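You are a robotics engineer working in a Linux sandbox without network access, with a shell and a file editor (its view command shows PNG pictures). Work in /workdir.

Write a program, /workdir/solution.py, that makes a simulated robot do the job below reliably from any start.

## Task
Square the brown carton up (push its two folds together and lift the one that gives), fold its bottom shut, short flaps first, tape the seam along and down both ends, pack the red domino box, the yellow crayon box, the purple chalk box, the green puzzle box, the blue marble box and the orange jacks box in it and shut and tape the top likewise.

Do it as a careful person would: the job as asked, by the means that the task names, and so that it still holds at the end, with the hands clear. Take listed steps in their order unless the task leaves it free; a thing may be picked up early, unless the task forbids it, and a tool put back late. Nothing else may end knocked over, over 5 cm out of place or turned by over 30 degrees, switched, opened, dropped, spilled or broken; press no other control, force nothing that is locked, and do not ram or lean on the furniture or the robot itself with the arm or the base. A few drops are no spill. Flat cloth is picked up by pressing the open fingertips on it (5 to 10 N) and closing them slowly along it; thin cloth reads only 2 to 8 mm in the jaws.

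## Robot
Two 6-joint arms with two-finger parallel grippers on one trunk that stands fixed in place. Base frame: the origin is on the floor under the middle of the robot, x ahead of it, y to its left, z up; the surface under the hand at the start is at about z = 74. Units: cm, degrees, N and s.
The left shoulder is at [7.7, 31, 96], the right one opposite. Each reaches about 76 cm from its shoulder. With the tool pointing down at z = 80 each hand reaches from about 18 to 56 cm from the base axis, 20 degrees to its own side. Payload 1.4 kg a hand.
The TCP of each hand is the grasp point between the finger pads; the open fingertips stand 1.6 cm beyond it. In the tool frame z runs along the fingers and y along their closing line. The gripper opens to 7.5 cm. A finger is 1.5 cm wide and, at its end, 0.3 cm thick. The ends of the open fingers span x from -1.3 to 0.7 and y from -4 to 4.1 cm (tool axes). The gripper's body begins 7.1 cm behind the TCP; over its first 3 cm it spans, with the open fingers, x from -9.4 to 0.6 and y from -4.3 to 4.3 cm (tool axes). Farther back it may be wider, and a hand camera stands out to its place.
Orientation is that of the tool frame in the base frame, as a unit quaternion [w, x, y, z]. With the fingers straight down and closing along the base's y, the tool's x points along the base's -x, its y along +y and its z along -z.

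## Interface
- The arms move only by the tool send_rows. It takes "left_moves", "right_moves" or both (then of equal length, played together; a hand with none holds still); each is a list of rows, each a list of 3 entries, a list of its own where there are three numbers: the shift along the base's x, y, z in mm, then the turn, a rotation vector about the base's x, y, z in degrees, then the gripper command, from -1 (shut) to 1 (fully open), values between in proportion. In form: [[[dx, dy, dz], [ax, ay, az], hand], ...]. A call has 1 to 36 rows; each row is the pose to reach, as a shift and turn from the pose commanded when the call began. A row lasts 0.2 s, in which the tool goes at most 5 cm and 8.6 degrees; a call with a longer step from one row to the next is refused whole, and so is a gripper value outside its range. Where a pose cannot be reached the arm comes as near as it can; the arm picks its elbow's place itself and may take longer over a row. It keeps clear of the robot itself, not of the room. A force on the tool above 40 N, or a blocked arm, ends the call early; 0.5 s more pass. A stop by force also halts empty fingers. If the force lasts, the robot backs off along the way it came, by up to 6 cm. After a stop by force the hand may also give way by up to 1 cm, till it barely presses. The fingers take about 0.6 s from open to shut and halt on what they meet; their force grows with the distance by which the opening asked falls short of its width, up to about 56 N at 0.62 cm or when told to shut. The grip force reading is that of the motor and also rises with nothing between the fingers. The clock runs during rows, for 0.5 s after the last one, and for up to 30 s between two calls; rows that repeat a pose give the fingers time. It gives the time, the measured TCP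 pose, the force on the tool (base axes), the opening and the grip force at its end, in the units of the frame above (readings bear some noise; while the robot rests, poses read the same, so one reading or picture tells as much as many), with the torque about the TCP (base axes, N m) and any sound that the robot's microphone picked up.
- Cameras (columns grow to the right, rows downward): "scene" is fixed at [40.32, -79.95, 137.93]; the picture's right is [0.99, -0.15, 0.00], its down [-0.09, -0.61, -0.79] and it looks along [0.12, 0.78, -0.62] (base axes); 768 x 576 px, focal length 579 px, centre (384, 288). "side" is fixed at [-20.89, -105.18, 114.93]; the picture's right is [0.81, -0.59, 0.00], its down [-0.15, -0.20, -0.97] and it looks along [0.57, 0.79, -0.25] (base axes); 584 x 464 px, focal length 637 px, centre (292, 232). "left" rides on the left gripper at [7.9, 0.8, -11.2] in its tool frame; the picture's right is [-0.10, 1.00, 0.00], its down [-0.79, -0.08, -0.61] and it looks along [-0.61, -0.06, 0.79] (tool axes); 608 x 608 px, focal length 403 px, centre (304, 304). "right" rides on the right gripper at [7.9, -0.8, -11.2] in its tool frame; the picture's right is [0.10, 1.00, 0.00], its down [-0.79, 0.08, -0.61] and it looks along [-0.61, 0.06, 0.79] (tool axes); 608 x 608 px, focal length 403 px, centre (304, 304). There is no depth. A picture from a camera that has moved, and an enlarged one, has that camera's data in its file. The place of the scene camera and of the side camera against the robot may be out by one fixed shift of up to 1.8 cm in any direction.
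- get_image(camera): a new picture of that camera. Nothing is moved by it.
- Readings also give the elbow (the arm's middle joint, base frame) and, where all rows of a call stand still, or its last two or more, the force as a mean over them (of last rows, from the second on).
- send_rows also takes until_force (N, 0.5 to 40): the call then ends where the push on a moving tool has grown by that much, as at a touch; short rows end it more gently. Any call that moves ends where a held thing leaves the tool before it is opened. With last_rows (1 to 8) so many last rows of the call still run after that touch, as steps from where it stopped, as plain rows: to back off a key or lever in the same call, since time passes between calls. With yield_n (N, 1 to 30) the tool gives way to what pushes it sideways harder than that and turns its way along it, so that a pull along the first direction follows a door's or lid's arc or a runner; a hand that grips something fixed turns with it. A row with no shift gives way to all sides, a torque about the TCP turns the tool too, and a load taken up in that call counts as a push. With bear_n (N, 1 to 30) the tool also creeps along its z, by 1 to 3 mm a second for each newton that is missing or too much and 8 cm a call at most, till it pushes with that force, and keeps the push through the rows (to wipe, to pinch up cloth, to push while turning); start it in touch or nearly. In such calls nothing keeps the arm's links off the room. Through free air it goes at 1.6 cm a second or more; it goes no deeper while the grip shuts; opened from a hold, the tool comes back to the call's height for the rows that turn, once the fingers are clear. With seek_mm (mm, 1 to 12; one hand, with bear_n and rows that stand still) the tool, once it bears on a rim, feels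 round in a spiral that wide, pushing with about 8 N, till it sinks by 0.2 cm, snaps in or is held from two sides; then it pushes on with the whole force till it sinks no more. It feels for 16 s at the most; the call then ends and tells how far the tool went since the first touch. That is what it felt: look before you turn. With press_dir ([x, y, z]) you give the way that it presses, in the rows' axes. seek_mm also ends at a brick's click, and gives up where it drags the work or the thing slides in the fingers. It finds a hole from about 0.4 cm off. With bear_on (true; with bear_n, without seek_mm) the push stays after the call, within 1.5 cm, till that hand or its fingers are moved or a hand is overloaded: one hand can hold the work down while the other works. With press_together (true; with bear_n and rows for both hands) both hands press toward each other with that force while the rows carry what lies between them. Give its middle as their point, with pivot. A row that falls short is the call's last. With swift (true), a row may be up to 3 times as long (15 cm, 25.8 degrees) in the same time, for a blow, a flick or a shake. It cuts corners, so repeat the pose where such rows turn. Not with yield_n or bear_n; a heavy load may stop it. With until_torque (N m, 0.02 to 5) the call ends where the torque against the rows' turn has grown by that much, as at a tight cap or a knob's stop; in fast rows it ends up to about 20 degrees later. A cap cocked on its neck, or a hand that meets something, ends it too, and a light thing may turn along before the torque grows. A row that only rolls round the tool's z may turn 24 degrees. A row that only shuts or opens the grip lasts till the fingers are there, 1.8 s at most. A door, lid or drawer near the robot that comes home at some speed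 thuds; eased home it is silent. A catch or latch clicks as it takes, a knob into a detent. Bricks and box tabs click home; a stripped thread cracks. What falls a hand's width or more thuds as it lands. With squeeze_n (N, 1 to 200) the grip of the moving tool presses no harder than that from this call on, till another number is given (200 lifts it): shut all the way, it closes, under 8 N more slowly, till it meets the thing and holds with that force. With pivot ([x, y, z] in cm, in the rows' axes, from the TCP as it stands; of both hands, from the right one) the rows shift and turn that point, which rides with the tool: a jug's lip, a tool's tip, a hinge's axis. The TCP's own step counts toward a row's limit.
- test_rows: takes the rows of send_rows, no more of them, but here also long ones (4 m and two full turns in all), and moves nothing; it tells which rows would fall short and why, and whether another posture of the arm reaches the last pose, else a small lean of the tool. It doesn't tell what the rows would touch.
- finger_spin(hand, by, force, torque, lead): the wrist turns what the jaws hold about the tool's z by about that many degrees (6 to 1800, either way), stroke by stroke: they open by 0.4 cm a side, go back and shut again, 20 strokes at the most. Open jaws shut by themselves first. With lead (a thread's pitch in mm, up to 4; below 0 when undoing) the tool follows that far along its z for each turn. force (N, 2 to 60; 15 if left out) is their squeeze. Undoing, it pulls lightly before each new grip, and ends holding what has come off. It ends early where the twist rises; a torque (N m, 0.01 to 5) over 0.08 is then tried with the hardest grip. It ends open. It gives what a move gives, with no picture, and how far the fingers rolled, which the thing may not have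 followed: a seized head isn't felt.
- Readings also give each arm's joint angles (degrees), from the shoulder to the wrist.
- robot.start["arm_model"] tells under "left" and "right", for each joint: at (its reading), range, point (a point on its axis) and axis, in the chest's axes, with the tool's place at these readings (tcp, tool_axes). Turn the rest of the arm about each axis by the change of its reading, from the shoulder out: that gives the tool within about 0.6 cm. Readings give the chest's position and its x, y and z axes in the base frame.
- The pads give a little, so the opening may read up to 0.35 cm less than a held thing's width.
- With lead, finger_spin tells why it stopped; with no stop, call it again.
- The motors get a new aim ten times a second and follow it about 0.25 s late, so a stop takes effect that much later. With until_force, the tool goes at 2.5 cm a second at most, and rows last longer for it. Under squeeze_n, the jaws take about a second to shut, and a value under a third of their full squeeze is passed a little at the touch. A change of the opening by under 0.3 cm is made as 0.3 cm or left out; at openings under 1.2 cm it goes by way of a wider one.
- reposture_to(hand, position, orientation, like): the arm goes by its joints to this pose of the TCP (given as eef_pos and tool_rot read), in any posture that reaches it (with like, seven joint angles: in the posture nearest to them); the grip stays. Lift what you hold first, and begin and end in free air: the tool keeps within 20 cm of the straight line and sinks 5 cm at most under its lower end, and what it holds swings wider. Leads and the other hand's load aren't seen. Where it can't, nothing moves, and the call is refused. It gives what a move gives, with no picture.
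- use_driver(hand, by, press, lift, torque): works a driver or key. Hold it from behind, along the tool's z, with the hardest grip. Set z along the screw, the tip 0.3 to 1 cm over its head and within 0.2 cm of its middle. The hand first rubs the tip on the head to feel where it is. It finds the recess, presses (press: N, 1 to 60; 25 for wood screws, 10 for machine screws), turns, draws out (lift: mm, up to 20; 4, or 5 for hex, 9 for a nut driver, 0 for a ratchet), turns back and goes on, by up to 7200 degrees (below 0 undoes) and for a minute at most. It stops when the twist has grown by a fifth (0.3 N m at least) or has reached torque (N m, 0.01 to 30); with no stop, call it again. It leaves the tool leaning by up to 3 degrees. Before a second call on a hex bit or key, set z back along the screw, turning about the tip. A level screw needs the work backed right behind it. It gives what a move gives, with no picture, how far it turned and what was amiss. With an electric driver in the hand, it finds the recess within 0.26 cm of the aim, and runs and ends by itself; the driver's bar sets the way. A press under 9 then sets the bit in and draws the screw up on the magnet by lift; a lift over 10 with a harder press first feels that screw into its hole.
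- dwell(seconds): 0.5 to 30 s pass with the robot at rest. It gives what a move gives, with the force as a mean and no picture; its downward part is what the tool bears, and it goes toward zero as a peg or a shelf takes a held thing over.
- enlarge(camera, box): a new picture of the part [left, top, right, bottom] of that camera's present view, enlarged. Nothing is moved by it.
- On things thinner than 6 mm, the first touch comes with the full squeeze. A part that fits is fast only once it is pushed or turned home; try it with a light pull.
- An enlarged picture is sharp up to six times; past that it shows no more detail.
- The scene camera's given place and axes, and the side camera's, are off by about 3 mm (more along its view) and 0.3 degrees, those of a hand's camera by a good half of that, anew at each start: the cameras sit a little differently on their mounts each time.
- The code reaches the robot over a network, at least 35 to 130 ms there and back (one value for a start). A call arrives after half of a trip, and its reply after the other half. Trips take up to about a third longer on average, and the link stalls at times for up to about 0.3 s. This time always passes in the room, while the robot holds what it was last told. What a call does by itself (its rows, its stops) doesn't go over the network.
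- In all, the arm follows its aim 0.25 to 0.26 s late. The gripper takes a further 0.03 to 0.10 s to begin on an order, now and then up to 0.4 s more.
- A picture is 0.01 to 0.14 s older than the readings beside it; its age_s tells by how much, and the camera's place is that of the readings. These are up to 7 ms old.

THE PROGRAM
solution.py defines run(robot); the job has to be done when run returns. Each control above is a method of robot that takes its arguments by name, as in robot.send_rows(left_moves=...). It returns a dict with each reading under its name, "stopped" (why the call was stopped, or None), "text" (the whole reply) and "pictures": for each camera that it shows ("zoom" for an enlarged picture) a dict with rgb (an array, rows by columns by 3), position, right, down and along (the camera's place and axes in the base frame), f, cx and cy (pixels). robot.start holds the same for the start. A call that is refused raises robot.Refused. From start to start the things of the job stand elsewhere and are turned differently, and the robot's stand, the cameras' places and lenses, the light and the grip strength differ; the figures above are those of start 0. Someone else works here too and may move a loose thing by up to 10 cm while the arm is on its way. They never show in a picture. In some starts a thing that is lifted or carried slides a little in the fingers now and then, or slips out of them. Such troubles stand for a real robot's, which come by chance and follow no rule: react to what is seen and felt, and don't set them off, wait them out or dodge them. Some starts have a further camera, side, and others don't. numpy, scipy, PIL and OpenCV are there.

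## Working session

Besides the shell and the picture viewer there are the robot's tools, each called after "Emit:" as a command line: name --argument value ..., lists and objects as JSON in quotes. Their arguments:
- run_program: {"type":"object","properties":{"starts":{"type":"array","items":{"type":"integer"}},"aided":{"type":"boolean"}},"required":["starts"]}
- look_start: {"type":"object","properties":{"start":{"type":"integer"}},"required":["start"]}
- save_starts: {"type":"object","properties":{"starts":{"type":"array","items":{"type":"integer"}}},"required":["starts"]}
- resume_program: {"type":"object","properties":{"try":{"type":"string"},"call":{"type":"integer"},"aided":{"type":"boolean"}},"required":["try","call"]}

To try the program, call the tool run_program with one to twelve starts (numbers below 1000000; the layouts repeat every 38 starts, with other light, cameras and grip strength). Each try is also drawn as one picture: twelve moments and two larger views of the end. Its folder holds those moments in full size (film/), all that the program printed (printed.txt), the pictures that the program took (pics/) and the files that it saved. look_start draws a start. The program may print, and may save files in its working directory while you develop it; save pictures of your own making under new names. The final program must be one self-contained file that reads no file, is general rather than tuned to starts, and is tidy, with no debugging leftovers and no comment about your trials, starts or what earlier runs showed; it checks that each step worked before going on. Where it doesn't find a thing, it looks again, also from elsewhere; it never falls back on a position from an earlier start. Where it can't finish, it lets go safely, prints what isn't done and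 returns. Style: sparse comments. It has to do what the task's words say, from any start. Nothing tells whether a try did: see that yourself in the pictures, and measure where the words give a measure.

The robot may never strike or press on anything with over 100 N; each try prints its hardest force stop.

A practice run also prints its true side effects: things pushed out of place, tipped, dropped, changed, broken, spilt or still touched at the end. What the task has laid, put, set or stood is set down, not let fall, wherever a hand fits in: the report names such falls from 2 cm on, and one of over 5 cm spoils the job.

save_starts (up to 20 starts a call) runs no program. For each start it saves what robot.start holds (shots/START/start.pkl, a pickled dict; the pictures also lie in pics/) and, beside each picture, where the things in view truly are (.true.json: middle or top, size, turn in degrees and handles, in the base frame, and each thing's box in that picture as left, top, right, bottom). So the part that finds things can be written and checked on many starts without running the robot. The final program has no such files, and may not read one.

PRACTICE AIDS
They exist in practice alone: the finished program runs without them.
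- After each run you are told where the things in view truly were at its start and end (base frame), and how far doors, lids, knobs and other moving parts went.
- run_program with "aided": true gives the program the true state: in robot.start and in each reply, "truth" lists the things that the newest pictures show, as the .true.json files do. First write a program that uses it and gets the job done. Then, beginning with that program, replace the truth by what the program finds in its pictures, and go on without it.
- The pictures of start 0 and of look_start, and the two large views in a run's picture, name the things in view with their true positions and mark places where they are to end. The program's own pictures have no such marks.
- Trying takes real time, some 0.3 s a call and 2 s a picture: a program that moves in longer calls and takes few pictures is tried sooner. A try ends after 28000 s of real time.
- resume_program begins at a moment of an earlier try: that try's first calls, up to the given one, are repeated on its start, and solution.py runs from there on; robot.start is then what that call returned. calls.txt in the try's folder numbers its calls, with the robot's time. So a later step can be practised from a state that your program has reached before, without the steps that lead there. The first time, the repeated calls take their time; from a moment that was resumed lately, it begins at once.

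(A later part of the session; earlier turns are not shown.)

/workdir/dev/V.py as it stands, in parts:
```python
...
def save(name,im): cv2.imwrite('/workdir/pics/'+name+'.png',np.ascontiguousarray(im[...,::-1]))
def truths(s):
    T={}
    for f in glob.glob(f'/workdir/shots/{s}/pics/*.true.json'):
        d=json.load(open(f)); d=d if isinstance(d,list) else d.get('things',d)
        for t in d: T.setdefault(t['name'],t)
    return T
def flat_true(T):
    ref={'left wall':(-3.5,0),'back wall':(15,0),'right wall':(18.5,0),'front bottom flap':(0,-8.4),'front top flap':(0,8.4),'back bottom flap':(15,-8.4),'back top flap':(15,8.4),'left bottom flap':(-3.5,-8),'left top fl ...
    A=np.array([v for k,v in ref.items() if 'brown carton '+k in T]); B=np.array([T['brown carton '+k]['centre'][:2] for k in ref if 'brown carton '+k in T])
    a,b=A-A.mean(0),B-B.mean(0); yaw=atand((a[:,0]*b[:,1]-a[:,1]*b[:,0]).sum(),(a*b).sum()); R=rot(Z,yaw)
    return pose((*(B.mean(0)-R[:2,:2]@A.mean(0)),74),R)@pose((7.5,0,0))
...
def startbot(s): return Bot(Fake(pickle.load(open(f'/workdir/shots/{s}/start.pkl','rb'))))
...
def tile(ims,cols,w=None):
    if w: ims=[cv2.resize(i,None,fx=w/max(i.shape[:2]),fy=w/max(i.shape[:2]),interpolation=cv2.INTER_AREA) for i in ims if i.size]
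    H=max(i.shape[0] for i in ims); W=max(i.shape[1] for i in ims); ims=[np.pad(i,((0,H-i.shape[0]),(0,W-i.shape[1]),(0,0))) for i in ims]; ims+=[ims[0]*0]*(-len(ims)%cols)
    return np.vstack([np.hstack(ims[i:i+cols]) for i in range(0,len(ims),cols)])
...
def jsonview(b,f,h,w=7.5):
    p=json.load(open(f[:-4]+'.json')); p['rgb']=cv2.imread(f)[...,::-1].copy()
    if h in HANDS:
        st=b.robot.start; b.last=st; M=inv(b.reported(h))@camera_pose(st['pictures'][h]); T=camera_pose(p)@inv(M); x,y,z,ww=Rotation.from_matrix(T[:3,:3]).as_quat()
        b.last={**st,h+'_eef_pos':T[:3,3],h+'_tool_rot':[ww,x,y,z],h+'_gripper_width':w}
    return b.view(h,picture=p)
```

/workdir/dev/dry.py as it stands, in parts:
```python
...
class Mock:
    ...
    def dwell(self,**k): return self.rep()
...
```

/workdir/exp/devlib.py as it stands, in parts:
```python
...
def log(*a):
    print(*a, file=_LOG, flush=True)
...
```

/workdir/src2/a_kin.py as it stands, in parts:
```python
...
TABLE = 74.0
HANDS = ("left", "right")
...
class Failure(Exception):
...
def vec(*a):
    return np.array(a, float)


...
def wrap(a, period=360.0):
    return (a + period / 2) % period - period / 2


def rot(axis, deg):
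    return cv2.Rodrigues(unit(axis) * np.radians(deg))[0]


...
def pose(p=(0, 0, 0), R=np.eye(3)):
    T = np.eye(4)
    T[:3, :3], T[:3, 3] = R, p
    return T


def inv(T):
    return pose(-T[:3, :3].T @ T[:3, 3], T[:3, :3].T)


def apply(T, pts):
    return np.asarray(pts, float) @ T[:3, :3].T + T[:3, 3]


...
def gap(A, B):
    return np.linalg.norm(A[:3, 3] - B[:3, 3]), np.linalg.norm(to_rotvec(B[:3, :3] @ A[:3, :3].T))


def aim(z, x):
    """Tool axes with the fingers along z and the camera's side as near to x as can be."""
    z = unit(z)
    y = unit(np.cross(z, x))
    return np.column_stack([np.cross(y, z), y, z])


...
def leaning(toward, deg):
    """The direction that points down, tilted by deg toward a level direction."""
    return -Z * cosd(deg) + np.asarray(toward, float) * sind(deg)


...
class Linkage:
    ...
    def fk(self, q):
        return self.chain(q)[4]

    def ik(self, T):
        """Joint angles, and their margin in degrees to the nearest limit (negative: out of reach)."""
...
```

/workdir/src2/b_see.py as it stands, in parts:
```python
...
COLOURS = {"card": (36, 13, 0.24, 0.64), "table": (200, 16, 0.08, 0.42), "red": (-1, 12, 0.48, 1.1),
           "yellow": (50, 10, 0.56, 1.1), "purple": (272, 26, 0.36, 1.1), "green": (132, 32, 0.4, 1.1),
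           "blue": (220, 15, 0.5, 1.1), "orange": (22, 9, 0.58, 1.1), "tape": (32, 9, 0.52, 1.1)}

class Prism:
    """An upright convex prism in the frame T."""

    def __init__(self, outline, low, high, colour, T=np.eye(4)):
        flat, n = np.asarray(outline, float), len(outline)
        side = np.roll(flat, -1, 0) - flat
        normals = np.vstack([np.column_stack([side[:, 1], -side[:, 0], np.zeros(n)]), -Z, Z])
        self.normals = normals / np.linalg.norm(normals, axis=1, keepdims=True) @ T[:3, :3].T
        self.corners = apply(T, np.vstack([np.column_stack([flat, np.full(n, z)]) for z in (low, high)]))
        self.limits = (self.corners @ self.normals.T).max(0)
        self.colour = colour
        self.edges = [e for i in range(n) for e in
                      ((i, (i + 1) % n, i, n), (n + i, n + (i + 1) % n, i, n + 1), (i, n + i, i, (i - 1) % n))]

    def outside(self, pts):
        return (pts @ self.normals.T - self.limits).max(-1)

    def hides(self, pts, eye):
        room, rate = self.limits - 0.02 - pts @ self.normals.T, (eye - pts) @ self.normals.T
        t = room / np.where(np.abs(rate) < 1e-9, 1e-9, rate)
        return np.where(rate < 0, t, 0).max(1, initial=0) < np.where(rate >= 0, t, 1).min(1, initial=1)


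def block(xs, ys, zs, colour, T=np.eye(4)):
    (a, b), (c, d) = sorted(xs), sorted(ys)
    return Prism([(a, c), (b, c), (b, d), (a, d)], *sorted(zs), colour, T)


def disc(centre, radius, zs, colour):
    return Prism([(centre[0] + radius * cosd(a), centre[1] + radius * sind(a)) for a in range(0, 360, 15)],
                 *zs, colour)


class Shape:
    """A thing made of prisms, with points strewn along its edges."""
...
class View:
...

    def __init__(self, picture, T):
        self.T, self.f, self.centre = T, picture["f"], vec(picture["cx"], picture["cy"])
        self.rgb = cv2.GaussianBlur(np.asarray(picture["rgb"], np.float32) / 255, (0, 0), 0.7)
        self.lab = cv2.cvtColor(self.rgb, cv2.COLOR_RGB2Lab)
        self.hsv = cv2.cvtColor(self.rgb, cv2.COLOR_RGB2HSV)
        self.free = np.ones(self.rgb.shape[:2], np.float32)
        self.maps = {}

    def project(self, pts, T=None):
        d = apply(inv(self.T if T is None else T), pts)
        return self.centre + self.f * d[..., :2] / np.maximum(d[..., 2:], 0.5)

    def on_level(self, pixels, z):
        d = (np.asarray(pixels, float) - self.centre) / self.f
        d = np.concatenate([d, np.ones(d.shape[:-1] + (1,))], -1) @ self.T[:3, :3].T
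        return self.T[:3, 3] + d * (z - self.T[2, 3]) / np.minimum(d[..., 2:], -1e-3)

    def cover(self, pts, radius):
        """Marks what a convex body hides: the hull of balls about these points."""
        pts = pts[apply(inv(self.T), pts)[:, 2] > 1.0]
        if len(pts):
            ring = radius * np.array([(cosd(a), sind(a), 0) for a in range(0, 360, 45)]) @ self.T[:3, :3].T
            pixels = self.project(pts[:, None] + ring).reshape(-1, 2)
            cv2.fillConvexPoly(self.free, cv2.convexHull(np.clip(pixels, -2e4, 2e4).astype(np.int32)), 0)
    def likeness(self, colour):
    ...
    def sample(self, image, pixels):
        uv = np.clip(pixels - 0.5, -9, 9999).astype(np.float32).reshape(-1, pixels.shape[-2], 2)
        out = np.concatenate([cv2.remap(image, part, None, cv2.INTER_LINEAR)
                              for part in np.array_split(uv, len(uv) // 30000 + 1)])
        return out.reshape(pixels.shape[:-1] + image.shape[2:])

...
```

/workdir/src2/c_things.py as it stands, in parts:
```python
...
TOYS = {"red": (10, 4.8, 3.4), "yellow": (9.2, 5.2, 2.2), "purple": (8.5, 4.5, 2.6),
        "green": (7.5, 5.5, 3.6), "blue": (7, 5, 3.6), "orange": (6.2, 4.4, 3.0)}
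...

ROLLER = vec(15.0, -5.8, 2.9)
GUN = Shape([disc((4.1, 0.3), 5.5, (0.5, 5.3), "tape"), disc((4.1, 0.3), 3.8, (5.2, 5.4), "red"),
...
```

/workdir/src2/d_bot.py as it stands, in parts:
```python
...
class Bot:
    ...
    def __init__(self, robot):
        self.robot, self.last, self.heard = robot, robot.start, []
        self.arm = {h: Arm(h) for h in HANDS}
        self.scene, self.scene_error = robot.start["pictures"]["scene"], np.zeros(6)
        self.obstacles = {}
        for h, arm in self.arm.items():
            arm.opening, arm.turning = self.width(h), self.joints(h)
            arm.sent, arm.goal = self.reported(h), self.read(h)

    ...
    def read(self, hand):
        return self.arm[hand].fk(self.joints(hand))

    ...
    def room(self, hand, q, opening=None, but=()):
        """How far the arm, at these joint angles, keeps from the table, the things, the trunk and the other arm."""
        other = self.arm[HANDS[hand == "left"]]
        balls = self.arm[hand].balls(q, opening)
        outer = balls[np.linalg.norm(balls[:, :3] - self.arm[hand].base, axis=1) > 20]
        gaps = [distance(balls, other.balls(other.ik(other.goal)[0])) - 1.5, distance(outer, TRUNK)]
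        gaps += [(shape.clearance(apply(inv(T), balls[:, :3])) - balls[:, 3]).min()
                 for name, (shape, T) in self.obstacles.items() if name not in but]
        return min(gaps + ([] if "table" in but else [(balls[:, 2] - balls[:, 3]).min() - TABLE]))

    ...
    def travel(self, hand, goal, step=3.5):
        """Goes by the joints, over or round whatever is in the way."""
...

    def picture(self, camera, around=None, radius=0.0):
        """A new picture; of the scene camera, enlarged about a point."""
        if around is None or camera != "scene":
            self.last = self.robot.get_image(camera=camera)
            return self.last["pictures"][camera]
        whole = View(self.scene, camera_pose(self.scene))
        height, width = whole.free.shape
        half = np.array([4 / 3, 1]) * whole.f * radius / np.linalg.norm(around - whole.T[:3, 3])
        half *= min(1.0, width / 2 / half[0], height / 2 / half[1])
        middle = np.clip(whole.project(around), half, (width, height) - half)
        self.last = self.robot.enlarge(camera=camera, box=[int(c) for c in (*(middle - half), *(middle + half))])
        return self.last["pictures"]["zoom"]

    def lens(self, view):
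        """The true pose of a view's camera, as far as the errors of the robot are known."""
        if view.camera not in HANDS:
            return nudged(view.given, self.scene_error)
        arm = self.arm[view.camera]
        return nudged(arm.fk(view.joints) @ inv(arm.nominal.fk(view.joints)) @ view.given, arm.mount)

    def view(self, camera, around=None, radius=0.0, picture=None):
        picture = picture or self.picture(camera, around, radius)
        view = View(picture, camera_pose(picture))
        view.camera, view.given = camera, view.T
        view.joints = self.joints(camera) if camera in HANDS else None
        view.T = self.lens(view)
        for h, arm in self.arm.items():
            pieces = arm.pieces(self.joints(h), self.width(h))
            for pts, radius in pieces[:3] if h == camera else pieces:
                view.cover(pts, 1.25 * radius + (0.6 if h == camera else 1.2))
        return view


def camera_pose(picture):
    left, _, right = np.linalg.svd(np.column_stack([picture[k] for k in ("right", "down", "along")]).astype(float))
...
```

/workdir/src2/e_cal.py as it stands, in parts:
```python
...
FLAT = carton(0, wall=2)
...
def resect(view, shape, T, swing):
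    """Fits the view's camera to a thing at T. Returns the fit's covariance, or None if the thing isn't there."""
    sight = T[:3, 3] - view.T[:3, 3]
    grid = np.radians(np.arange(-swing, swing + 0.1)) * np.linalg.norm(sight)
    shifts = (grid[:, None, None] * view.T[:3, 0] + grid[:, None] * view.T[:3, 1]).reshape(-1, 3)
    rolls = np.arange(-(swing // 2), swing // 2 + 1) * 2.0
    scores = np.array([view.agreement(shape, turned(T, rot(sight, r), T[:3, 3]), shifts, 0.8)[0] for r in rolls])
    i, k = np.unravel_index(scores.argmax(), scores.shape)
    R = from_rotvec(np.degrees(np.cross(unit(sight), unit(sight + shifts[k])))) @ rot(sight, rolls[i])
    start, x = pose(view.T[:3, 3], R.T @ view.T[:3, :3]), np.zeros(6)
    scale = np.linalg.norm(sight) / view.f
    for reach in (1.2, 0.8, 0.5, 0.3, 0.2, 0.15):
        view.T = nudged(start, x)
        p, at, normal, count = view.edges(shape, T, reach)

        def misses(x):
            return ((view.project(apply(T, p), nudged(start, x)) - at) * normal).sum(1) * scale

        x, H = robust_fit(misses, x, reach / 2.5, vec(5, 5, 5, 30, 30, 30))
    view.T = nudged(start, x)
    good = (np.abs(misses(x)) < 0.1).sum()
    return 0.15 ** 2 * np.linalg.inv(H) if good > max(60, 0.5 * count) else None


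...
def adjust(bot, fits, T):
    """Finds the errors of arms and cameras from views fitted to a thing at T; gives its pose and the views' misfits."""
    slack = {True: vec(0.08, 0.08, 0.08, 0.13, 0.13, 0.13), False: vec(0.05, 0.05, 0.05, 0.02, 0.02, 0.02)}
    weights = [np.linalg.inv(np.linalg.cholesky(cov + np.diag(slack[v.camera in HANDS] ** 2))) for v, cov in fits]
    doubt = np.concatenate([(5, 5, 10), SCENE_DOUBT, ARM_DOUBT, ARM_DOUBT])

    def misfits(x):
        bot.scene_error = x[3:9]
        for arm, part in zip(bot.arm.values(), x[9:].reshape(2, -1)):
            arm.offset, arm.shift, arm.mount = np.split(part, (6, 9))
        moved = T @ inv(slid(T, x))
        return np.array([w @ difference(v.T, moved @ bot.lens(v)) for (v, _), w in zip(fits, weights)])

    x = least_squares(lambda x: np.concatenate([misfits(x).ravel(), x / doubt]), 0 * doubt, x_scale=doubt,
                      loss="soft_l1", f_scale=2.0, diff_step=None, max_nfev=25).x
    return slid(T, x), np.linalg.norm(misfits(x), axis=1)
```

View /workdir/pics/a.png

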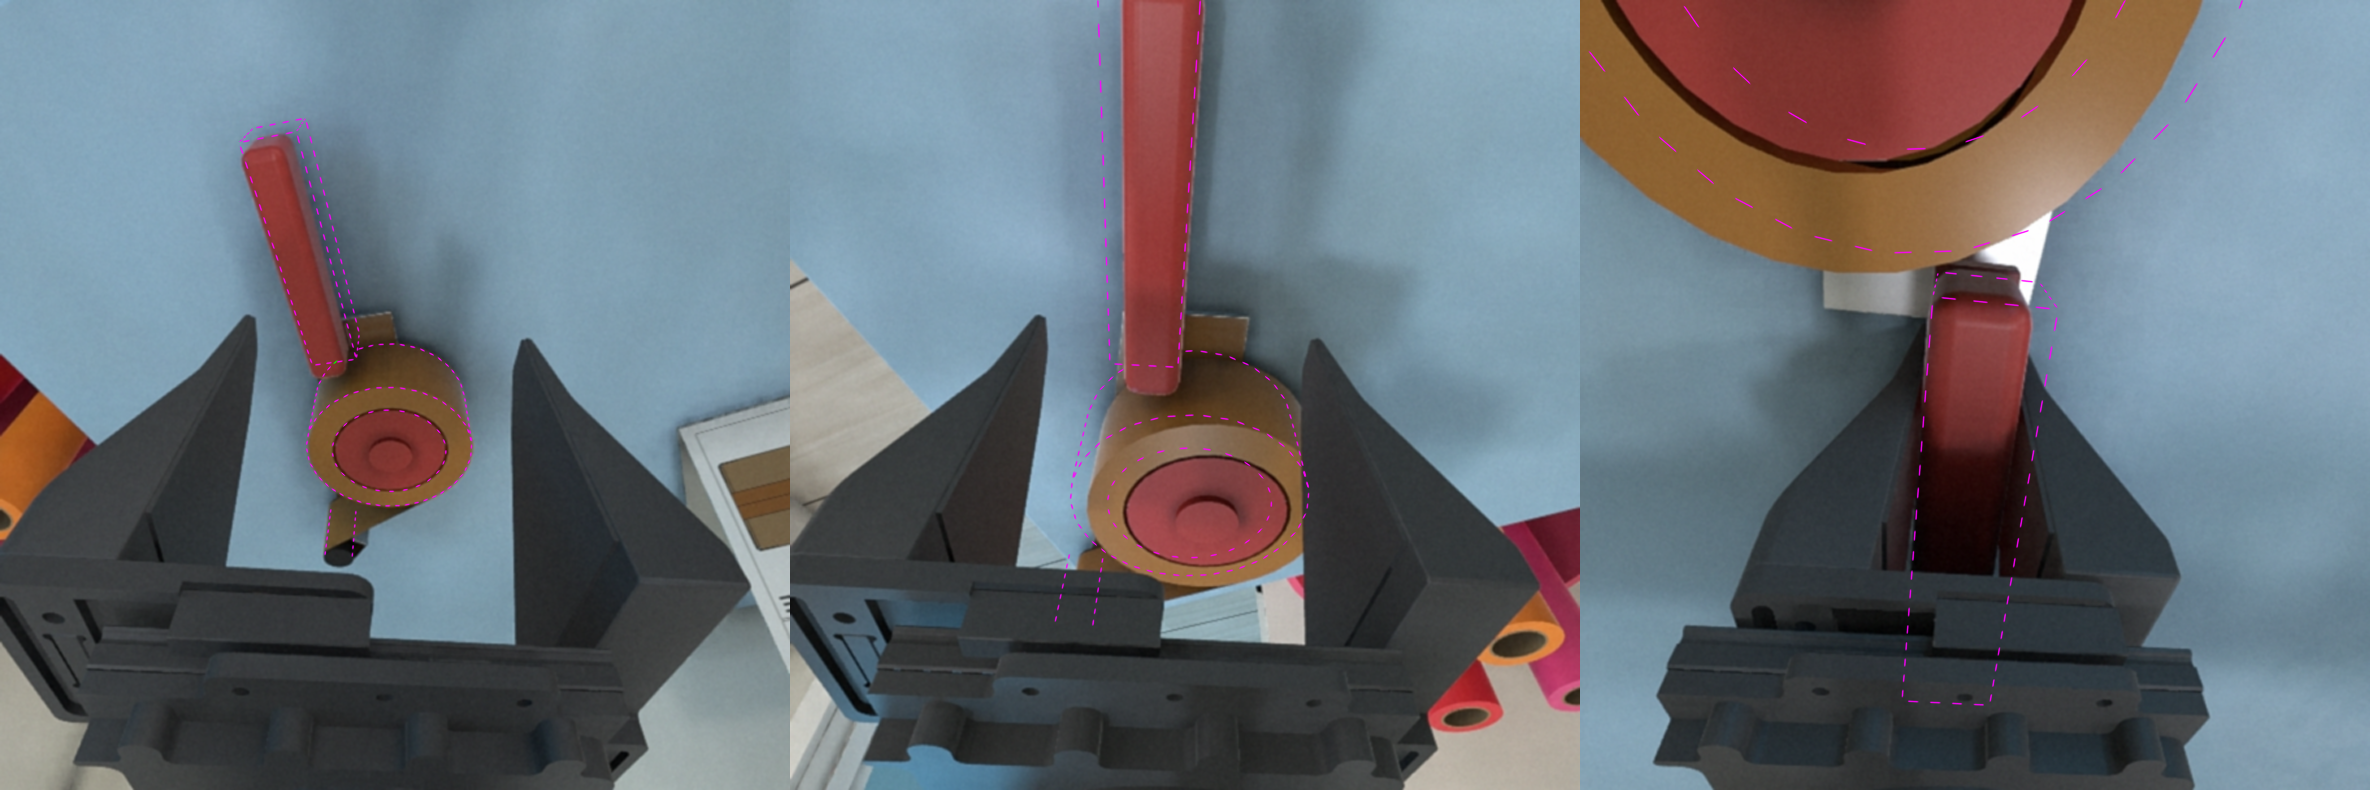

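```bash
cd /workdir; python3 - <<'EOF'
import re
p='src2/e_cal.py'; s=open(p).read()
s=s.replace("good > max(60, 0.5 * count)","good > max(45, 0.5 * count)").replace(', diff_step=None','')
s=s.replace("0.13, 0.13, 0.13), False","0.16, 0.16, 0.16), False").replace("vec(0.08, 0.08, 0.08,","vec(0.1, 0.1, 0.1,")
open(p,'w').write(s)
p='src2/c_things.py'; s=open(p).read()
s=s[:s.index('ROLLER =')]+'''ROLLER, HANDLE = vec(10.9, -6.1, 2.9), vec(-8.6, -2.3, 2.1)
GUN = Shape([disc((0, 0), 5.5, (0.5, 5.3), "tape"), disc((0, 0), 3.8, (5.2, 5.4), "red"),
             block((-19.2, -6.6), (-3.4, -1.2), (0.6, 3.6), "red"), disc(ROLLER, 1.1, (0.4, 5.4), "black")], 0.7)
'''
open(p,'w').write(s)
p='src2/b_see.py'; s=open(p).read()
s+='''

CELLS = np.stack(np.meshgrid(np.arange(10, 95, 0.5), np.arange(-95, 75, 0.5), [TABLE], indexing="ij"), -1)[:, :, 0]


def from_above(view, colour, height=0.0):
    """For each cell of a level over the table: whether the view shows it, and how much it is of the colour."""
    pixels = view.project(CELLS + height * Z)
    free = view.sample(view.free, pixels)
    return free, free * view.sample(view.likeness(colour), pixels)


def spots(view, colour, height, size, count):
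    """Where patches of a colour, about that many cm across, lie at a height over the table."""
    heat = ndimage.gaussian_filter(from_above(view, colour, height)[1], 0.7 * size)
    peaks = np.argwhere((heat == ndimage.maximum_filter(heat, int(2 * size))) & (heat > 0.15))
    return [CELLS[i, j] for i, j in sorted(peaks, key=lambda p: -heat[p[0], p[1]])[:count]]


class Tabletop:
    """The outline of the table, from the views that show its colour."""

    def __init__(self, views):
        seen, blue = np.sum([from_above(v, "table") for v in views], 0)
        solid = ndimage.binary_opening((blue > 0.7 * seen) & (seen > 0.9), iterations=3)
        labels, count = ndimage.label(solid)
        sizes = np.bincount(labels.ravel())
        keep = solid & (sizes[labels] > 0.15 * sizes[1:].max(initial=0))
        if not keep.any():
            raise Failure("the table is not to be seen")
        self.outline = Prism(cv2.convexHull(CELLS[keep][:, :2].astype(np.float32))[:, 0], -1e3, 1e3, "table")
        self.bare = blue > 0.5 * seen

    def inset(self, pts):
        """How far inside the table's edge the outermost of the points lies."""
        return -self.outline.outside(np.asarray(pts, float)).max()
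'''
open(p,'w').write(s)
p='src2/d_bot.py'; s=open(p).read()
s=s.replace('''    def picture(self, camera, around=None''','''    def veil(self, hand, q, points):
        """The share of the points that the arm, at these joint angles, hides from the scene camera."""
        balls, eye = self.arm[hand].balls(q), np.asarray(self.scene["position"])
        rays = (points - eye) / np.linalg.norm(points - eye, axis=1, keepdims=True)
        off = np.linalg.norm(np.cross(balls[:, None, :3] - eye, rays), axis=2)
        return (off < 1.25 * balls[:, 3:] + 2.5).any(0).mean()

    def stand_back(self, points, hands=HANDS):
        """Takes the hands up and out of the scene camera's way to the points."""
        for h in hands:
            arm = self.arm[h]
            now = arm.ik(arm.goal)[0]
            choices = [now] * int(self.room(h, now) > 3)
            for azimuth in range(-30, 76, 15):
                for radius in (19, 28):
                    R = rot(Z, arm.side * azimuth)
                    q = arm.ik(pose(arm.base + R @ vec(radius, 0, 6), R @ aim(leaning(X, 10), -X)))[0]
                    choices += [q] * int(self.room(h, q) > 5)
            if choices:
                q = min(choices, key=lambda q: self.veil(h, q, points) + 0.002 * gap(arm.fk(q), arm.goal)[0])
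                if q is not now:
                    self.travel(h, arm.fk(q))

    def picture(self, camera, around=None''')
s=s.replace("else [(balls[:, 2] - balls[:, 3]).min() - TABLE])","else [(balls[:, 2] - balls[:, 3]).min() - TABLE - 3])")
s=s.replace('''        if around is None or camera != "scene":
''','''        if camera in HANDS:
            self.robot.dwell(seconds=0.5)
        if around is None or camera != "scene":
''')
open(p,'w').write(s)
EOF
cat > /tmp/t6.py <<'EOF'
exec(open('/workdir/dev/V.py').read())
ims=[]
for s in range(38):
    b=startbot(s); st=b.last; V=[b.view(c,picture=st['pictures'][c]) for c in ('scene','left','right')]; T=truths(s); t0=time.time()
    tab=Tabletop(V); im=np.zeros(CELLS.shape,'u1'); im[tab.outline.outside(CELLS)<0]=(60,60,120); im[tab.bare]+=np.uint8(70)
    C=flat_true(T); sp=spots(V[0],'card',.5,20,2); o=f'{s} card '+str([round(np.linalg.norm(p-C[:3,3])) for p in sp])
    for k,t in T.items():
        c=k.split()[0]
        if c in TOYS and k.endswith('box'):
            d=[np.linalg.norm((p-t['centre'])[:2]) for p in spots(V[0],c,TOYS[c][2]*.7,4,4)]
            if not d or d[0]>2: o+=f' {c}{np.round(d).astype(int)}'
    pts=apply(C,FLAT.corners)[::4]; vv=[]
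    for h in HANDS:
        a=b.arm[h]; best=[]
        for az in range(-30,76,15):
            for r in (19,28):
                R=rot(Z,a.side*az); q,m=a.ik(pose(a.base+R@vec(r,0,6),R@aim(leaning(X,10),-X))); best.append((round(b.veil(h,q,pts),2),az,r,round(m)))
        vv.append(min(best)[0])
    print(o,*(vv if max(vv)>0 else []))
    im=np.ascontiguousarray(im[::-1,::-1]); cv2.putText(im,str(s),(3,20),0,.7,(0,255,0),2); im[(170-2*(np.array([30,50])-10))]=(255,255,0); im[:,[150,270]]=(255,255,0); ims.append(im)
print(best)
save('a',tile(ims,7,280))
EOF
python3 /tmp/t6.py
```

```text
0 card [1, 33] red[68  4  5] yellow[4 2] purple[5 1] green[3] blue[5] orange[3]
1 card [2, 93] red[59  5] yellow[] purple[5 3] green[6] blue[] orange[ 3 43 55 32]
2 card [6, 32] red[95 92 87  3] yellow[2] purple[4 3] green[] blue[] orange[108   3  58]
3 card [1, 78] red[ 6  4 74 70] yellow[5] purple[4 4] green[6] blue[4] orange[ 4 62 52 42]
4 card [4, 46] red[82 84  3  4] yellow[2 2] purple[4 3] blue[] orange[86  1 49]
5 card [2, 30] red[56  6 59] yellow[5] purple[] green[6] blue[] orange[53 72 68 66]
6 card [1, 77] red[64  3 61  5] yellow[4 2] purple[] green[] blue[4]
7 card [43] red[65  5  4  4] purple[5 2] green[4 1] blue[4] orange[4]
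8 card [98, 1] red[73] yellow[6] purple[4 4] green[] blue[3] orange[ 3 35 56 55]
9 card [2, 75] red[71  6  4] yellow[5 4] purple[5 2] green[6 3] blue[7] orange[55  3 76 75]
10 card [1, 66] red[101  59  63  84] yellow[4] purple[4 3] green[3 4] blue[4] orange[ 91 112 115   4]
11 card [3, 37] red[ 7 60] yellow[3] purple[6 1] green[7] blue[] orange[ 5 66 63 68]
12 card [1, 44] red[57  6 58  4] yellow[79] purple[] green[5] blue[] orange[ 5 79]
13 card [1, 42] red[65 89 92 64] yellow[3] purple[3 3] green[3 3] blue[3] orange[114  80   1  88]
14 card [2, 67] red[71  6  2] yellow[5] purple[5 3] green[6] blue[5] orange[ 4 50 62 73]
15 card [2, 39] red[69  6 70  4] yellow[5 1] purple[5 2] green[] blue[8] orange[ 4 48 61 60]
16 card [0, 62] red[63  3  4] yellow[3] purple[] green[] blue[3] orange[78  3 90 90] 0.0 0.08
17 card [1, 46] red[63  4 61] yellow[] purple[5 3] green[5] blue[5] orange[ 4 48 72 74]
18 card [2, 71] red[62  4  6 69] yellow[5 2] purple[6 2] green[6] blue[6] orange[ 5 65 74 75]
19 card [2, 32] red[101  63  88   7] yellow[3 3] purple[5 2] green[4] blue[5] orange[86  2 56 66]
20 card [1] red[ 6 66  3] yellow[3] purple[5 2] green[4] blue[] orange[74 58 67  2]
21 card [98, 2] red[61  5] yellow[3] purple[5 3] green[5] blue[] orange[ 3 73 83 80]
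22 card [1, 38] red[78 81] yellow[] purple[4] green[5] blue[] orange[60  4 68 55]
23 card [2] red[66  7] yellow[5] purple[5 4] green[] blue[8] orange[ 5 67]
24 card [2, 49] red[63] yellow[4] purple[5 2] green[4 2] blue[] orange[74 73]
25 card [3, 40] red[ 3 88] yellow[3] purple[] green[] blue[] orange[ 3 52]
26 card [1, 42] red[71 70 94] yellow[3] blue[] orange[90  2 50 56]
27 card [1] red[ 84  81 120 102] yellow[4 1] purple[3 3] green[4 4] blue[3] orange[105   2  75  82]
28 card [3, 36] red[94 67  4  3] purple[3 4] green[4 3] blue[3] orange[71  1 66 78]
29 card [1, 107] red[72 72 71 72] yellow[] purple[3 3] green[] blue[] orange[68 77 79 80]
30 card [1, 69] red[6] purple[4 2] green[5] blue[5] orange[ 3 50]
31 card [0, 64] red[69 69 69  3] yellow[3] purple[3 3] green[4] blue[4]
32 card [88, 2] red[103 101] yellow[] purple[6 3] green[5 2] blue[] orange[ 4 60 43 53]
33 card [7, 37] red[3 4] yellow[4 2] purple[3 4] green[4 2] blue[5]
34 card [1, 31] red[ 5 65  4] yellow[4] purple[5] green[6] blue[] orange[59 44 51]
35 card [3, 37] red[94 67 68 86] yellow[4] purple[5 2] green[4] orange[110]
36 card [4, 47] red[4 3] yellow[3] purple[4 2] green[3] blue[3]
37 card [0, 81] red[82] yellow[2 2] purple[4 4] green[4] blue[4] orange[ 2 52 57 53]
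[(np.float64(0.0), -30, 19, 10), (np.float64(0.0), -30, 28, 12), (np.float64(0.0), -15, 19, 10), (np.float64(0.0), -15, 28, 12), (np.float64(0.0), 0, 19, 10), (np.float64(0.17), 0, 28, 12), (np.float64(0.08), 15, 19, 10), (np.float64(0.33), 15, 28, 12), (np.float64(0.0), 30, 19, 10), (np.float64(0.58), 30, 28, 12), (np.float64(0.0), 45, 19, 10), (np.float64(0.5), 45, 28, 12), (np.float64(0.0), 60, 19, 10), (np.float64(0.0), 60, 28, 12), (np.float64(0.0), 75, 19, 10), (np.float64(0.0), 75, 28, 12)]
```

View /workdir/pics/a.png

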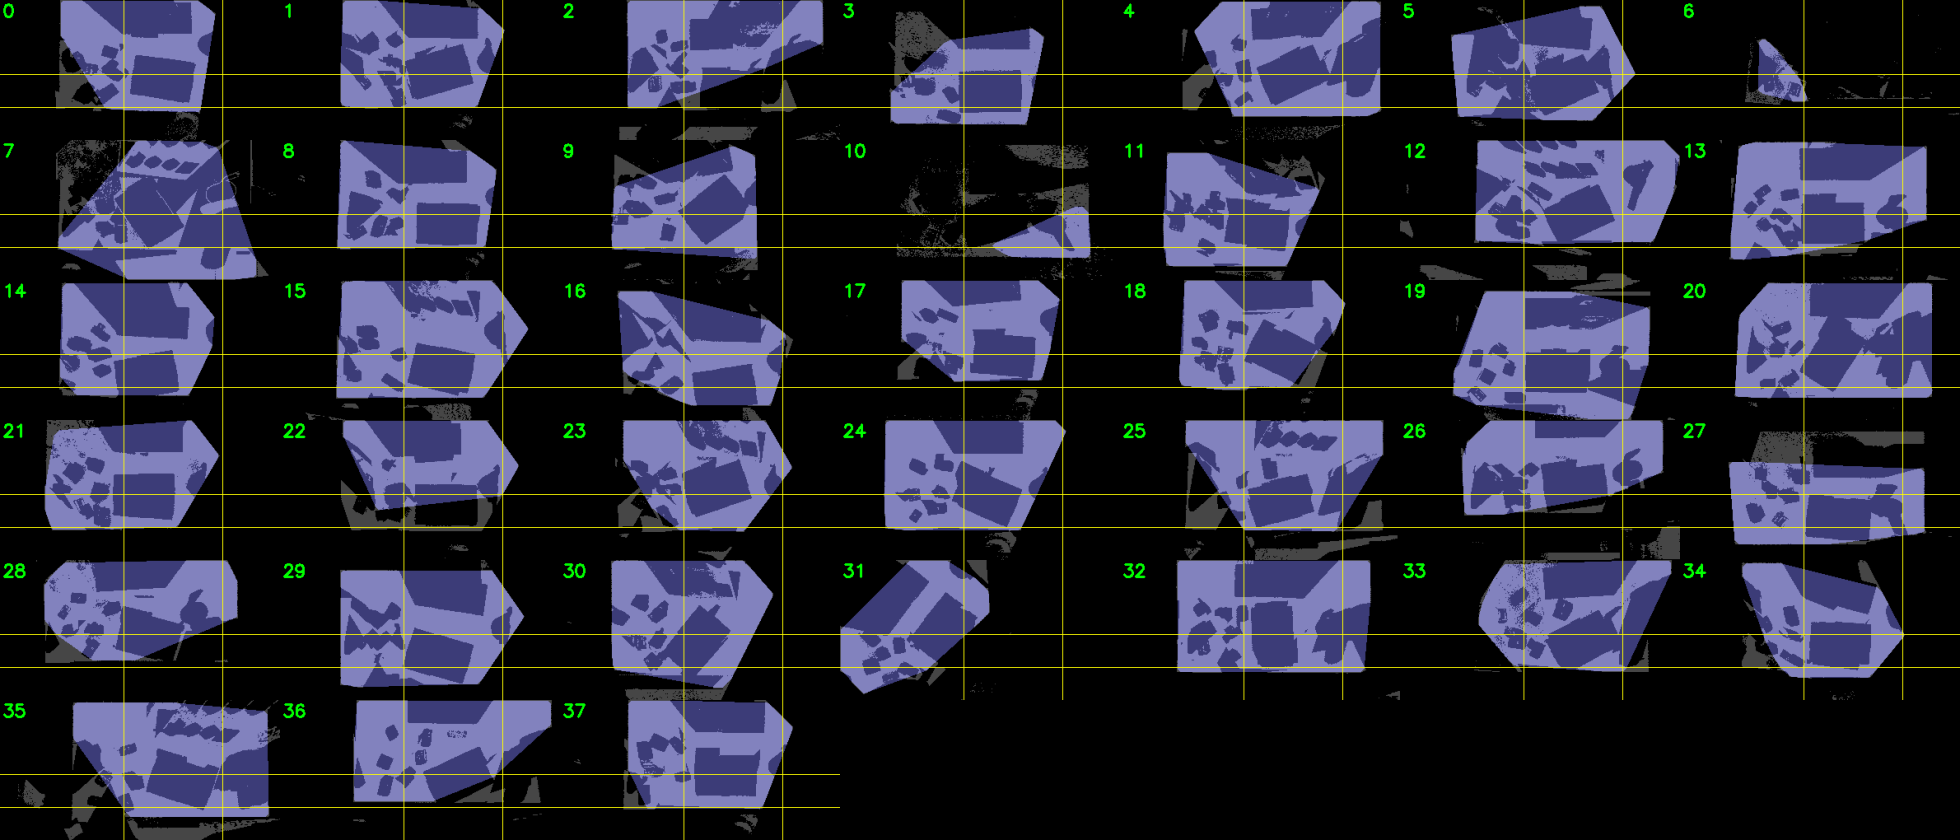

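```bash
cd /workdir; cat > /tmp/t7.py <<'EOF'
exec(open('/workdir/dev/V.py').read())
ims=[]; R=[]
for s in range(38):
    b=startbot(s); st=b.last; T=truths(s); C=flat_true(T); row=[]
    for c in ('scene','left','right'):
        v=b.view(c,picture=st['pictures'][c])
        def med(P):
            uv=v.project(P); ok=v.sample(v.free,uv)>.99
            return np.median(v.sample(v.rgb,uv)[ok],0) if ok.sum()>10 else np.full(3,np.nan)
        g=np.random.default_rng(0); card=med(apply(C,g.uniform((-16,-10,1),(16,10,1),(400,3)))); tb=med(g.uniform((38,0,74),(65,40,74),(900,3)))
        row+=[card,tb]
    R.append(row)
    if s in (6,7,10,1,22,29,35,27,12,2,32,25):
        v=b.view('scene',picture=st['pictures']['scene']); ims.append((v.rgb*255).astype('u1')); cv2.putText(ims[-1],str(s),(5,40),0,1.5,(255,0,0),3)
R=np.array(R); L=np.log(R); 
for i,n in enumerate(['scene card','scene table','left card','left table','right card','right table']):
    d=np.c_[L[:,i,0]-L[:,i,1],L[:,i,2]-L[:,i,1],R[:,i,1]]; print(n,np.nanmedian(d,0),np.nanstd(d,0),np.nanmin(d,0),np.nanmax(d,0))
d=L[:,0]-L[:,1]; d=d-d[:,1:2]; print('card/table',np.nanmedian(d,0),np.nanstd(d,0))
for s in (6,7,10): print(s,R[s].round(2).tolist())
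save('a',tile(ims,4,480))
EOF
python3 /tmp/t7.py
```

```text
scene card [ 0.18 -0.34  0.38] [0.05 0.04 0.05] [-0.01 -0.44  0.27] [ 0.25 -0.24  0.47]
scene table [-0.15  0.04  0.53] [0.11 0.12 0.09] [-0.37 -0.5   0.3 ] [0.3  0.22 0.7 ]
left card [ 0.17 -0.36  0.5 ] [0.03 0.03 0.06] [ 0.14 -0.42  0.41] [ 0.24 -0.31  0.6 ]
left table [-0.15  0.02  0.64] [0.07 0.1  0.08] [-0.27 -0.33  0.46] [0.13 0.11 0.86]
right card [ 0.18 -0.35  0.47] [0.03 0.03 0.06] [ 0.11 -0.41  0.35] [ 0.26 -0.28  0.58]
right table [-0.13  0.04  0.67] [0.09 0.09 0.1 ] [-0.23 -0.3   0.33] [0.22 0.17 0.83]
card/table [ 0.34  0.   -0.38] [0.09 0.   0.11]
6 [[0.52, 0.41, 0.26], [0.54, 0.4, 0.35], [nan, nan, nan], [0.58, 0.67, 0.59], [0.52, 0.43, 0.29], [0.53, 0.61, 0.63]]
7 [[0.37, 0.38, 0.3], [0.38, 0.55, 0.63], [nan, nan, nan], [0.5, 0.61, 0.63], [0.57, 0.44, 0.3], [0.52, 0.51, 0.58]]
10 [[0.52, 0.42, 0.28], [0.52, 0.57, 0.55], [0.67, 0.52, 0.34], [0.66, 0.71, 0.68], [0.58, 0.49, 0.34], [0.57, 0.64, 0.66]]
```

View /workdir/pics/a.png

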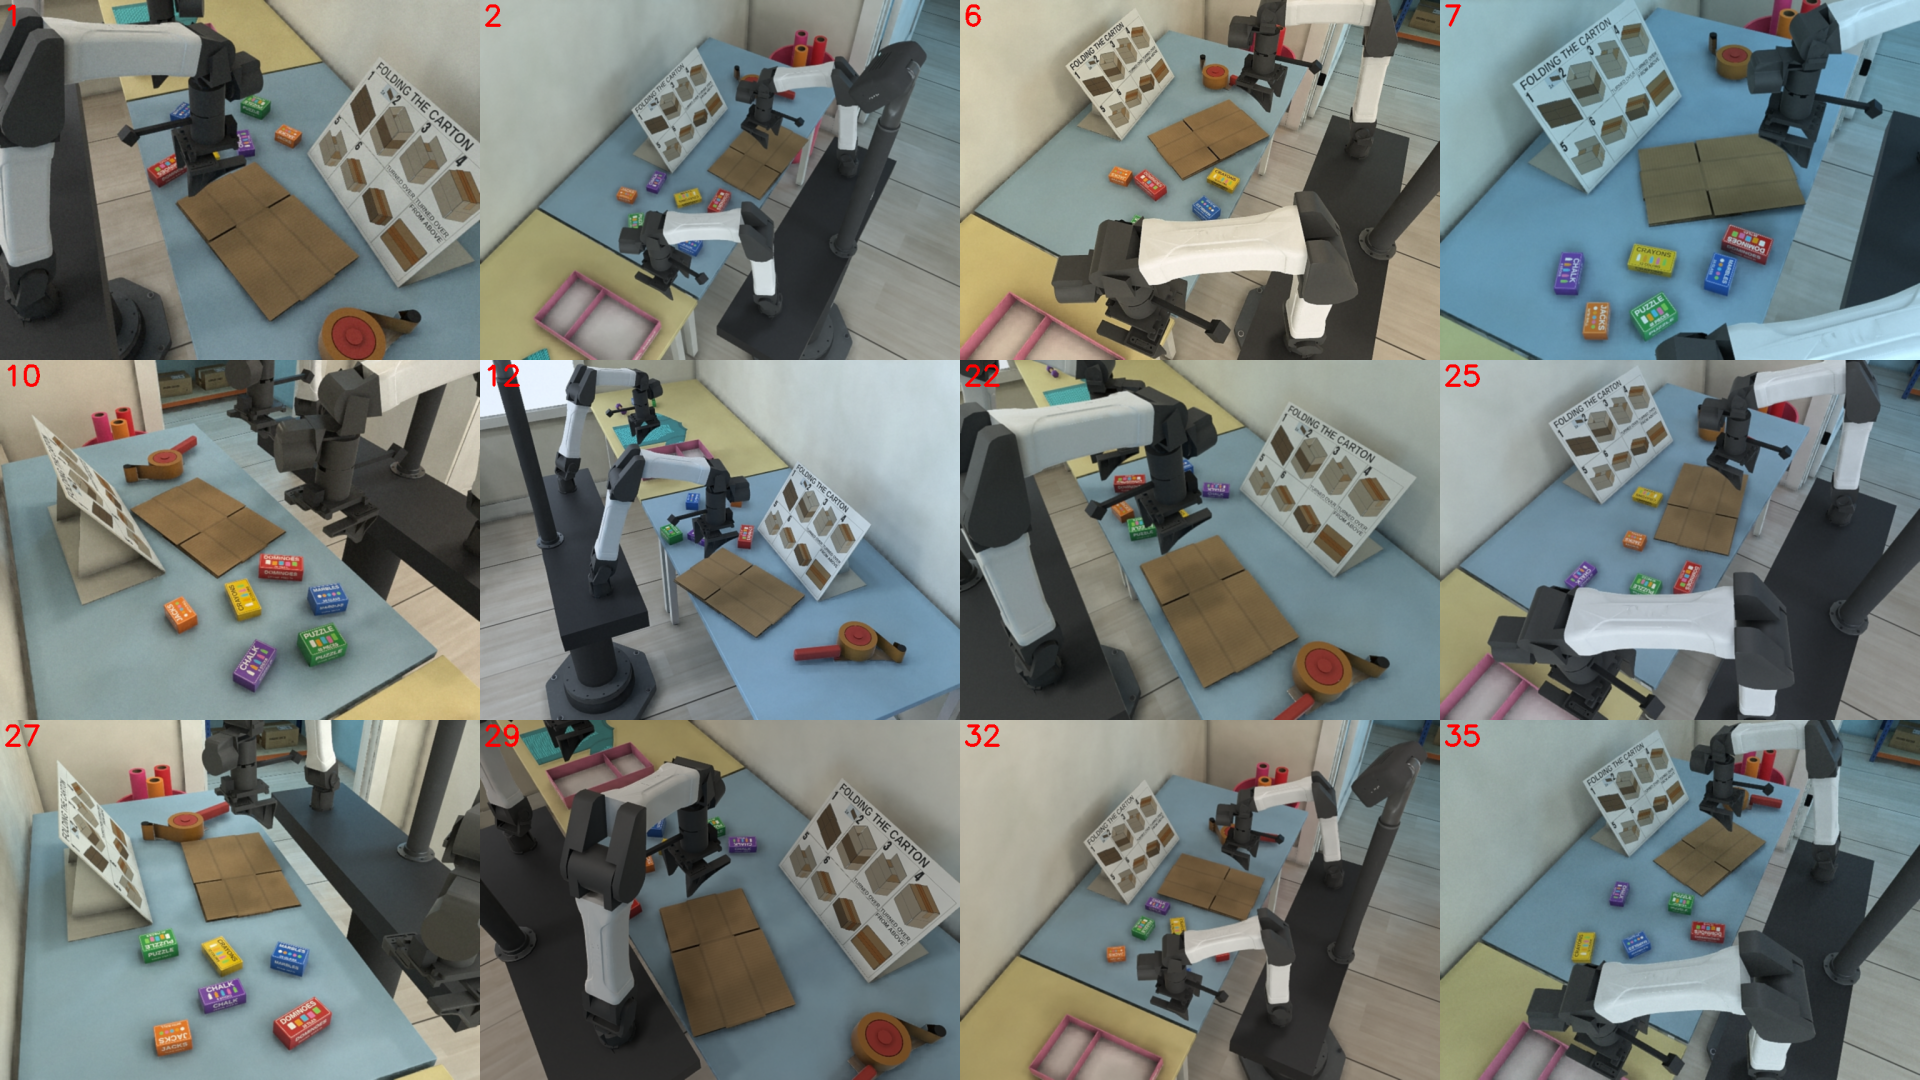

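```bash
cd /workdir; python3 - <<'EOF'
p='src2/b_see.py'; s=open(p).read()
s=s.replace('''    def __init__(self, picture, T):
        self.T, self.f, self.centre = T, picture["f"], vec(picture["cx"], picture["cy"])
        self.rgb = cv2.GaussianBlur(np.asarray(picture["rgb"], np.float32) / 255, (0, 0), 0.7)
        self.lab = cv2.cvtColor(self.rgb, cv2.COLOR_RGB2Lab)
        self.hsv = cv2.cvtColor(self.rgb, cv2.COLOR_RGB2HSV)
        self.free = np.ones(self.rgb.shape[:2], np.float32)
        self.maps = {}
''','''    def __init__(self, picture, T):
        self.T, self.f, self.centre = T, picture["f"], vec(picture["cx"], picture["cy"])
        self.rgb = cv2.GaussianBlur(np.asarray(picture["rgb"], np.float32) / 255, (0, 0), 0.7)
        self.free = np.ones(self.rgb.shape[:2], np.float32)

    def cast(self):
        """The gains that give the table its own colour."""
        pixels = self.project(CELLS[30:120:3, 70:250:3])
        rgb = self.sample(self.rgb, pixels)[self.sample(self.free, pixels) > 0.99] + 0.01
        tint = np.log(rgb / rgb[:, 1:2])[(rgb[:, 2] > rgb[:, 0]) & (rgb[:, 1] > np.maximum(rgb[:, 0], 0.25))]
        if len(tint) < 100:
            return None
        middle = np.median(tint, 0)
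        for radius in (0.15, 0.08, 0.05):
            off = np.linalg.norm(tint - middle, axis=1)
            middle = tint[off <= max(radius, np.percentile(off, 20))].mean(0)
        return np.exp(vec(-0.2, 0, 0.08) - middle)

    def develop(self, gains):
        self.rgb = np.clip(self.rgb * np.asarray(gains, np.float32), 0, 1)
        self.lab, self.hsv = (cv2.cvtColor(self.rgb, code) for code in (cv2.COLOR_RGB2Lab, cv2.COLOR_RGB2HSV))
        self.maps = {}
''')
i=s.index('CELLS = np.stack'); j=s.index('\n',i); line=s[i:j+1]; s=s[:i]+s[j+3:]
s=s.replace('\n\n\nclass Prism:','\n'+line+'\n\nclass Prism:')
open(p,'w').write(s)
p='src2/d_bot.py'; s=open(p).read()
s=s.replace('''else 1.2))
        return view''','''else 1.2))
        if self.gains.get(camera) is None:
            self.gains[camera] = view.cast()
        view.develop(np.ones(3) if self.gains[camera] is None else self.gains[camera])
        return view''').replace("self.obstacles = {}","self.obstacles, self.gains = {}, {}")
open(p,'w').write(s)
EOF
cat > /tmp/t7.py <<'EOF'
exec(open('/workdir/dev/V.py').read())
import collections; D=collections.defaultdict(list); ims=[]; fits={}
for s in range(38):
    b=startbot(s); st=b.last; T=truths(s); C=flat_true(T)
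    v=b.view('scene',picture=st['pictures']['scene']); cov=resect(v,FLAT,C,2)
    if cov is not None: Tn,m=adjust(b,[(v,cov)],C); v.T=C@inv(Tn)@b.lens(v)
    else: v.T=v.given; print(s,'no fit')
    fits[s]=v.T; g=np.random.default_rng(0)
    def add(k,P,sh=None):
        uv=v.project(P); ok=v.sample(v.free,uv)>.99; H=v.sample(v.hsv,uv)[ok]
        if k in COLOURS and k in TOYS: H=H[(np.abs(wrap(H[:,0]-COLOURS[k][0]))<COLOURS[k][1]+6)&(H[:,1]>.3)]
        if len(H)>10: D[k].append(np.r_[np.percentile(wrap(H[:,0]-COLOURS[k][0])+COLOURS[k][0],[15,85]),np.percentile(H[:,1],[15,50,85]),np.median(H[:,2]),len(H)/ok.sum()])
    add('card',apply(C,g.uniform((-16,-10,1),(16,10,1),(400,3)))); add('table',apply(C,g.uniform((-20,-16,0),(20,-13,0),(400,3))))
    for k,t in T.items():
        c=k.split()[0]
        if c in TOYS and k.endswith('box'): add(c,apply(pose(t['centre'],rot(Z,t['yaw'])),g.uniform(-.5,.5,(600,3))*TOYS[c]))
    if s in (6,7,10,1,22,29,35,27,12,2,32,25):
        P=v.project(np.array([t['centre'] for k,t in T.items() if k.split()[0] in TOYS])); lo=np.maximum(P.min(0)-40,0).astype(int); hi=(P.max(0)+40).astype(int)
        ims.append((v.rgb[lo[1]:hi[1],lo[0]:hi[0]]*255).astype('u1'))
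pickle.dump(fits,open('/tmp/scenefits.pkl','wb'))
for k,d in D.items(): print(k,'\n',np.percentile(d,[5,50,95],axis=0))
save('a',tile(ims,6,300))
EOF
python3 /tmp/t7.py
```

```text
7 no fit
32 no fit
card 
 [[34.92 36.35  0.37  0.38  0.39  0.38  1.  ]
 [35.69 37.32  0.39  0.4   0.41  0.45  1.  ]
 [37.26 38.85  0.4   0.41  0.42  0.53  1.  ]]
table 
 [[ 45.55 198.74   0.03   0.07   0.2    0.4    1.  ]
 [196.71 200.5    0.23   0.25   0.27   0.55   1.  ]
 [198.34 208.78   0.25   0.26   0.28   0.66   1.  ]]
red 
 [[-3.85  3.55  0.35  0.48  0.63  0.46  0.51]
 [-2.12  6.21  0.39  0.55  0.67  0.61  0.65]
 [ 2.24  8.01  0.46  0.61  0.74  0.73  0.81]]
yellow 
 [[46.8  49.11  0.56  0.66  0.73  0.56  0.82]
 [47.89 52.87  0.6   0.72  0.77  0.69  0.92]
 [50.93 57.11  0.68  0.77  0.86  0.79  0.97]]
purple 
 [[250.74 267.68   0.33   0.41   0.51   0.4    0.54]
 [255.92 269.03   0.35   0.45   0.53   0.53   0.67]
 [263.59 274.81   0.4    0.49   0.58   0.64   0.79]]
green 
 [[120.08 132.37   0.33   0.44   0.54   0.29   0.44]
 [126.14 142.4    0.36   0.48   0.6    0.46   0.73]
 [129.43 147.44   0.39   0.54   0.66   0.61   0.9 ]]
blue 
 [[213.18 217.11   0.38   0.55   0.65   0.35   0.79]
 [215.04 217.83   0.43   0.62   0.71   0.53   0.89]
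 [215.68 218.96   0.57   0.72   0.75   0.72   1.  ]]
orange 
 [[21.26 24.76  0.39  0.55  0.66  0.44  0.68]
 [23.33 27.13  0.44  0.61  0.73  0.68  0.93]
 [25.25 30.33  0.5   0.66  0.77  0.83  0.98]]
```

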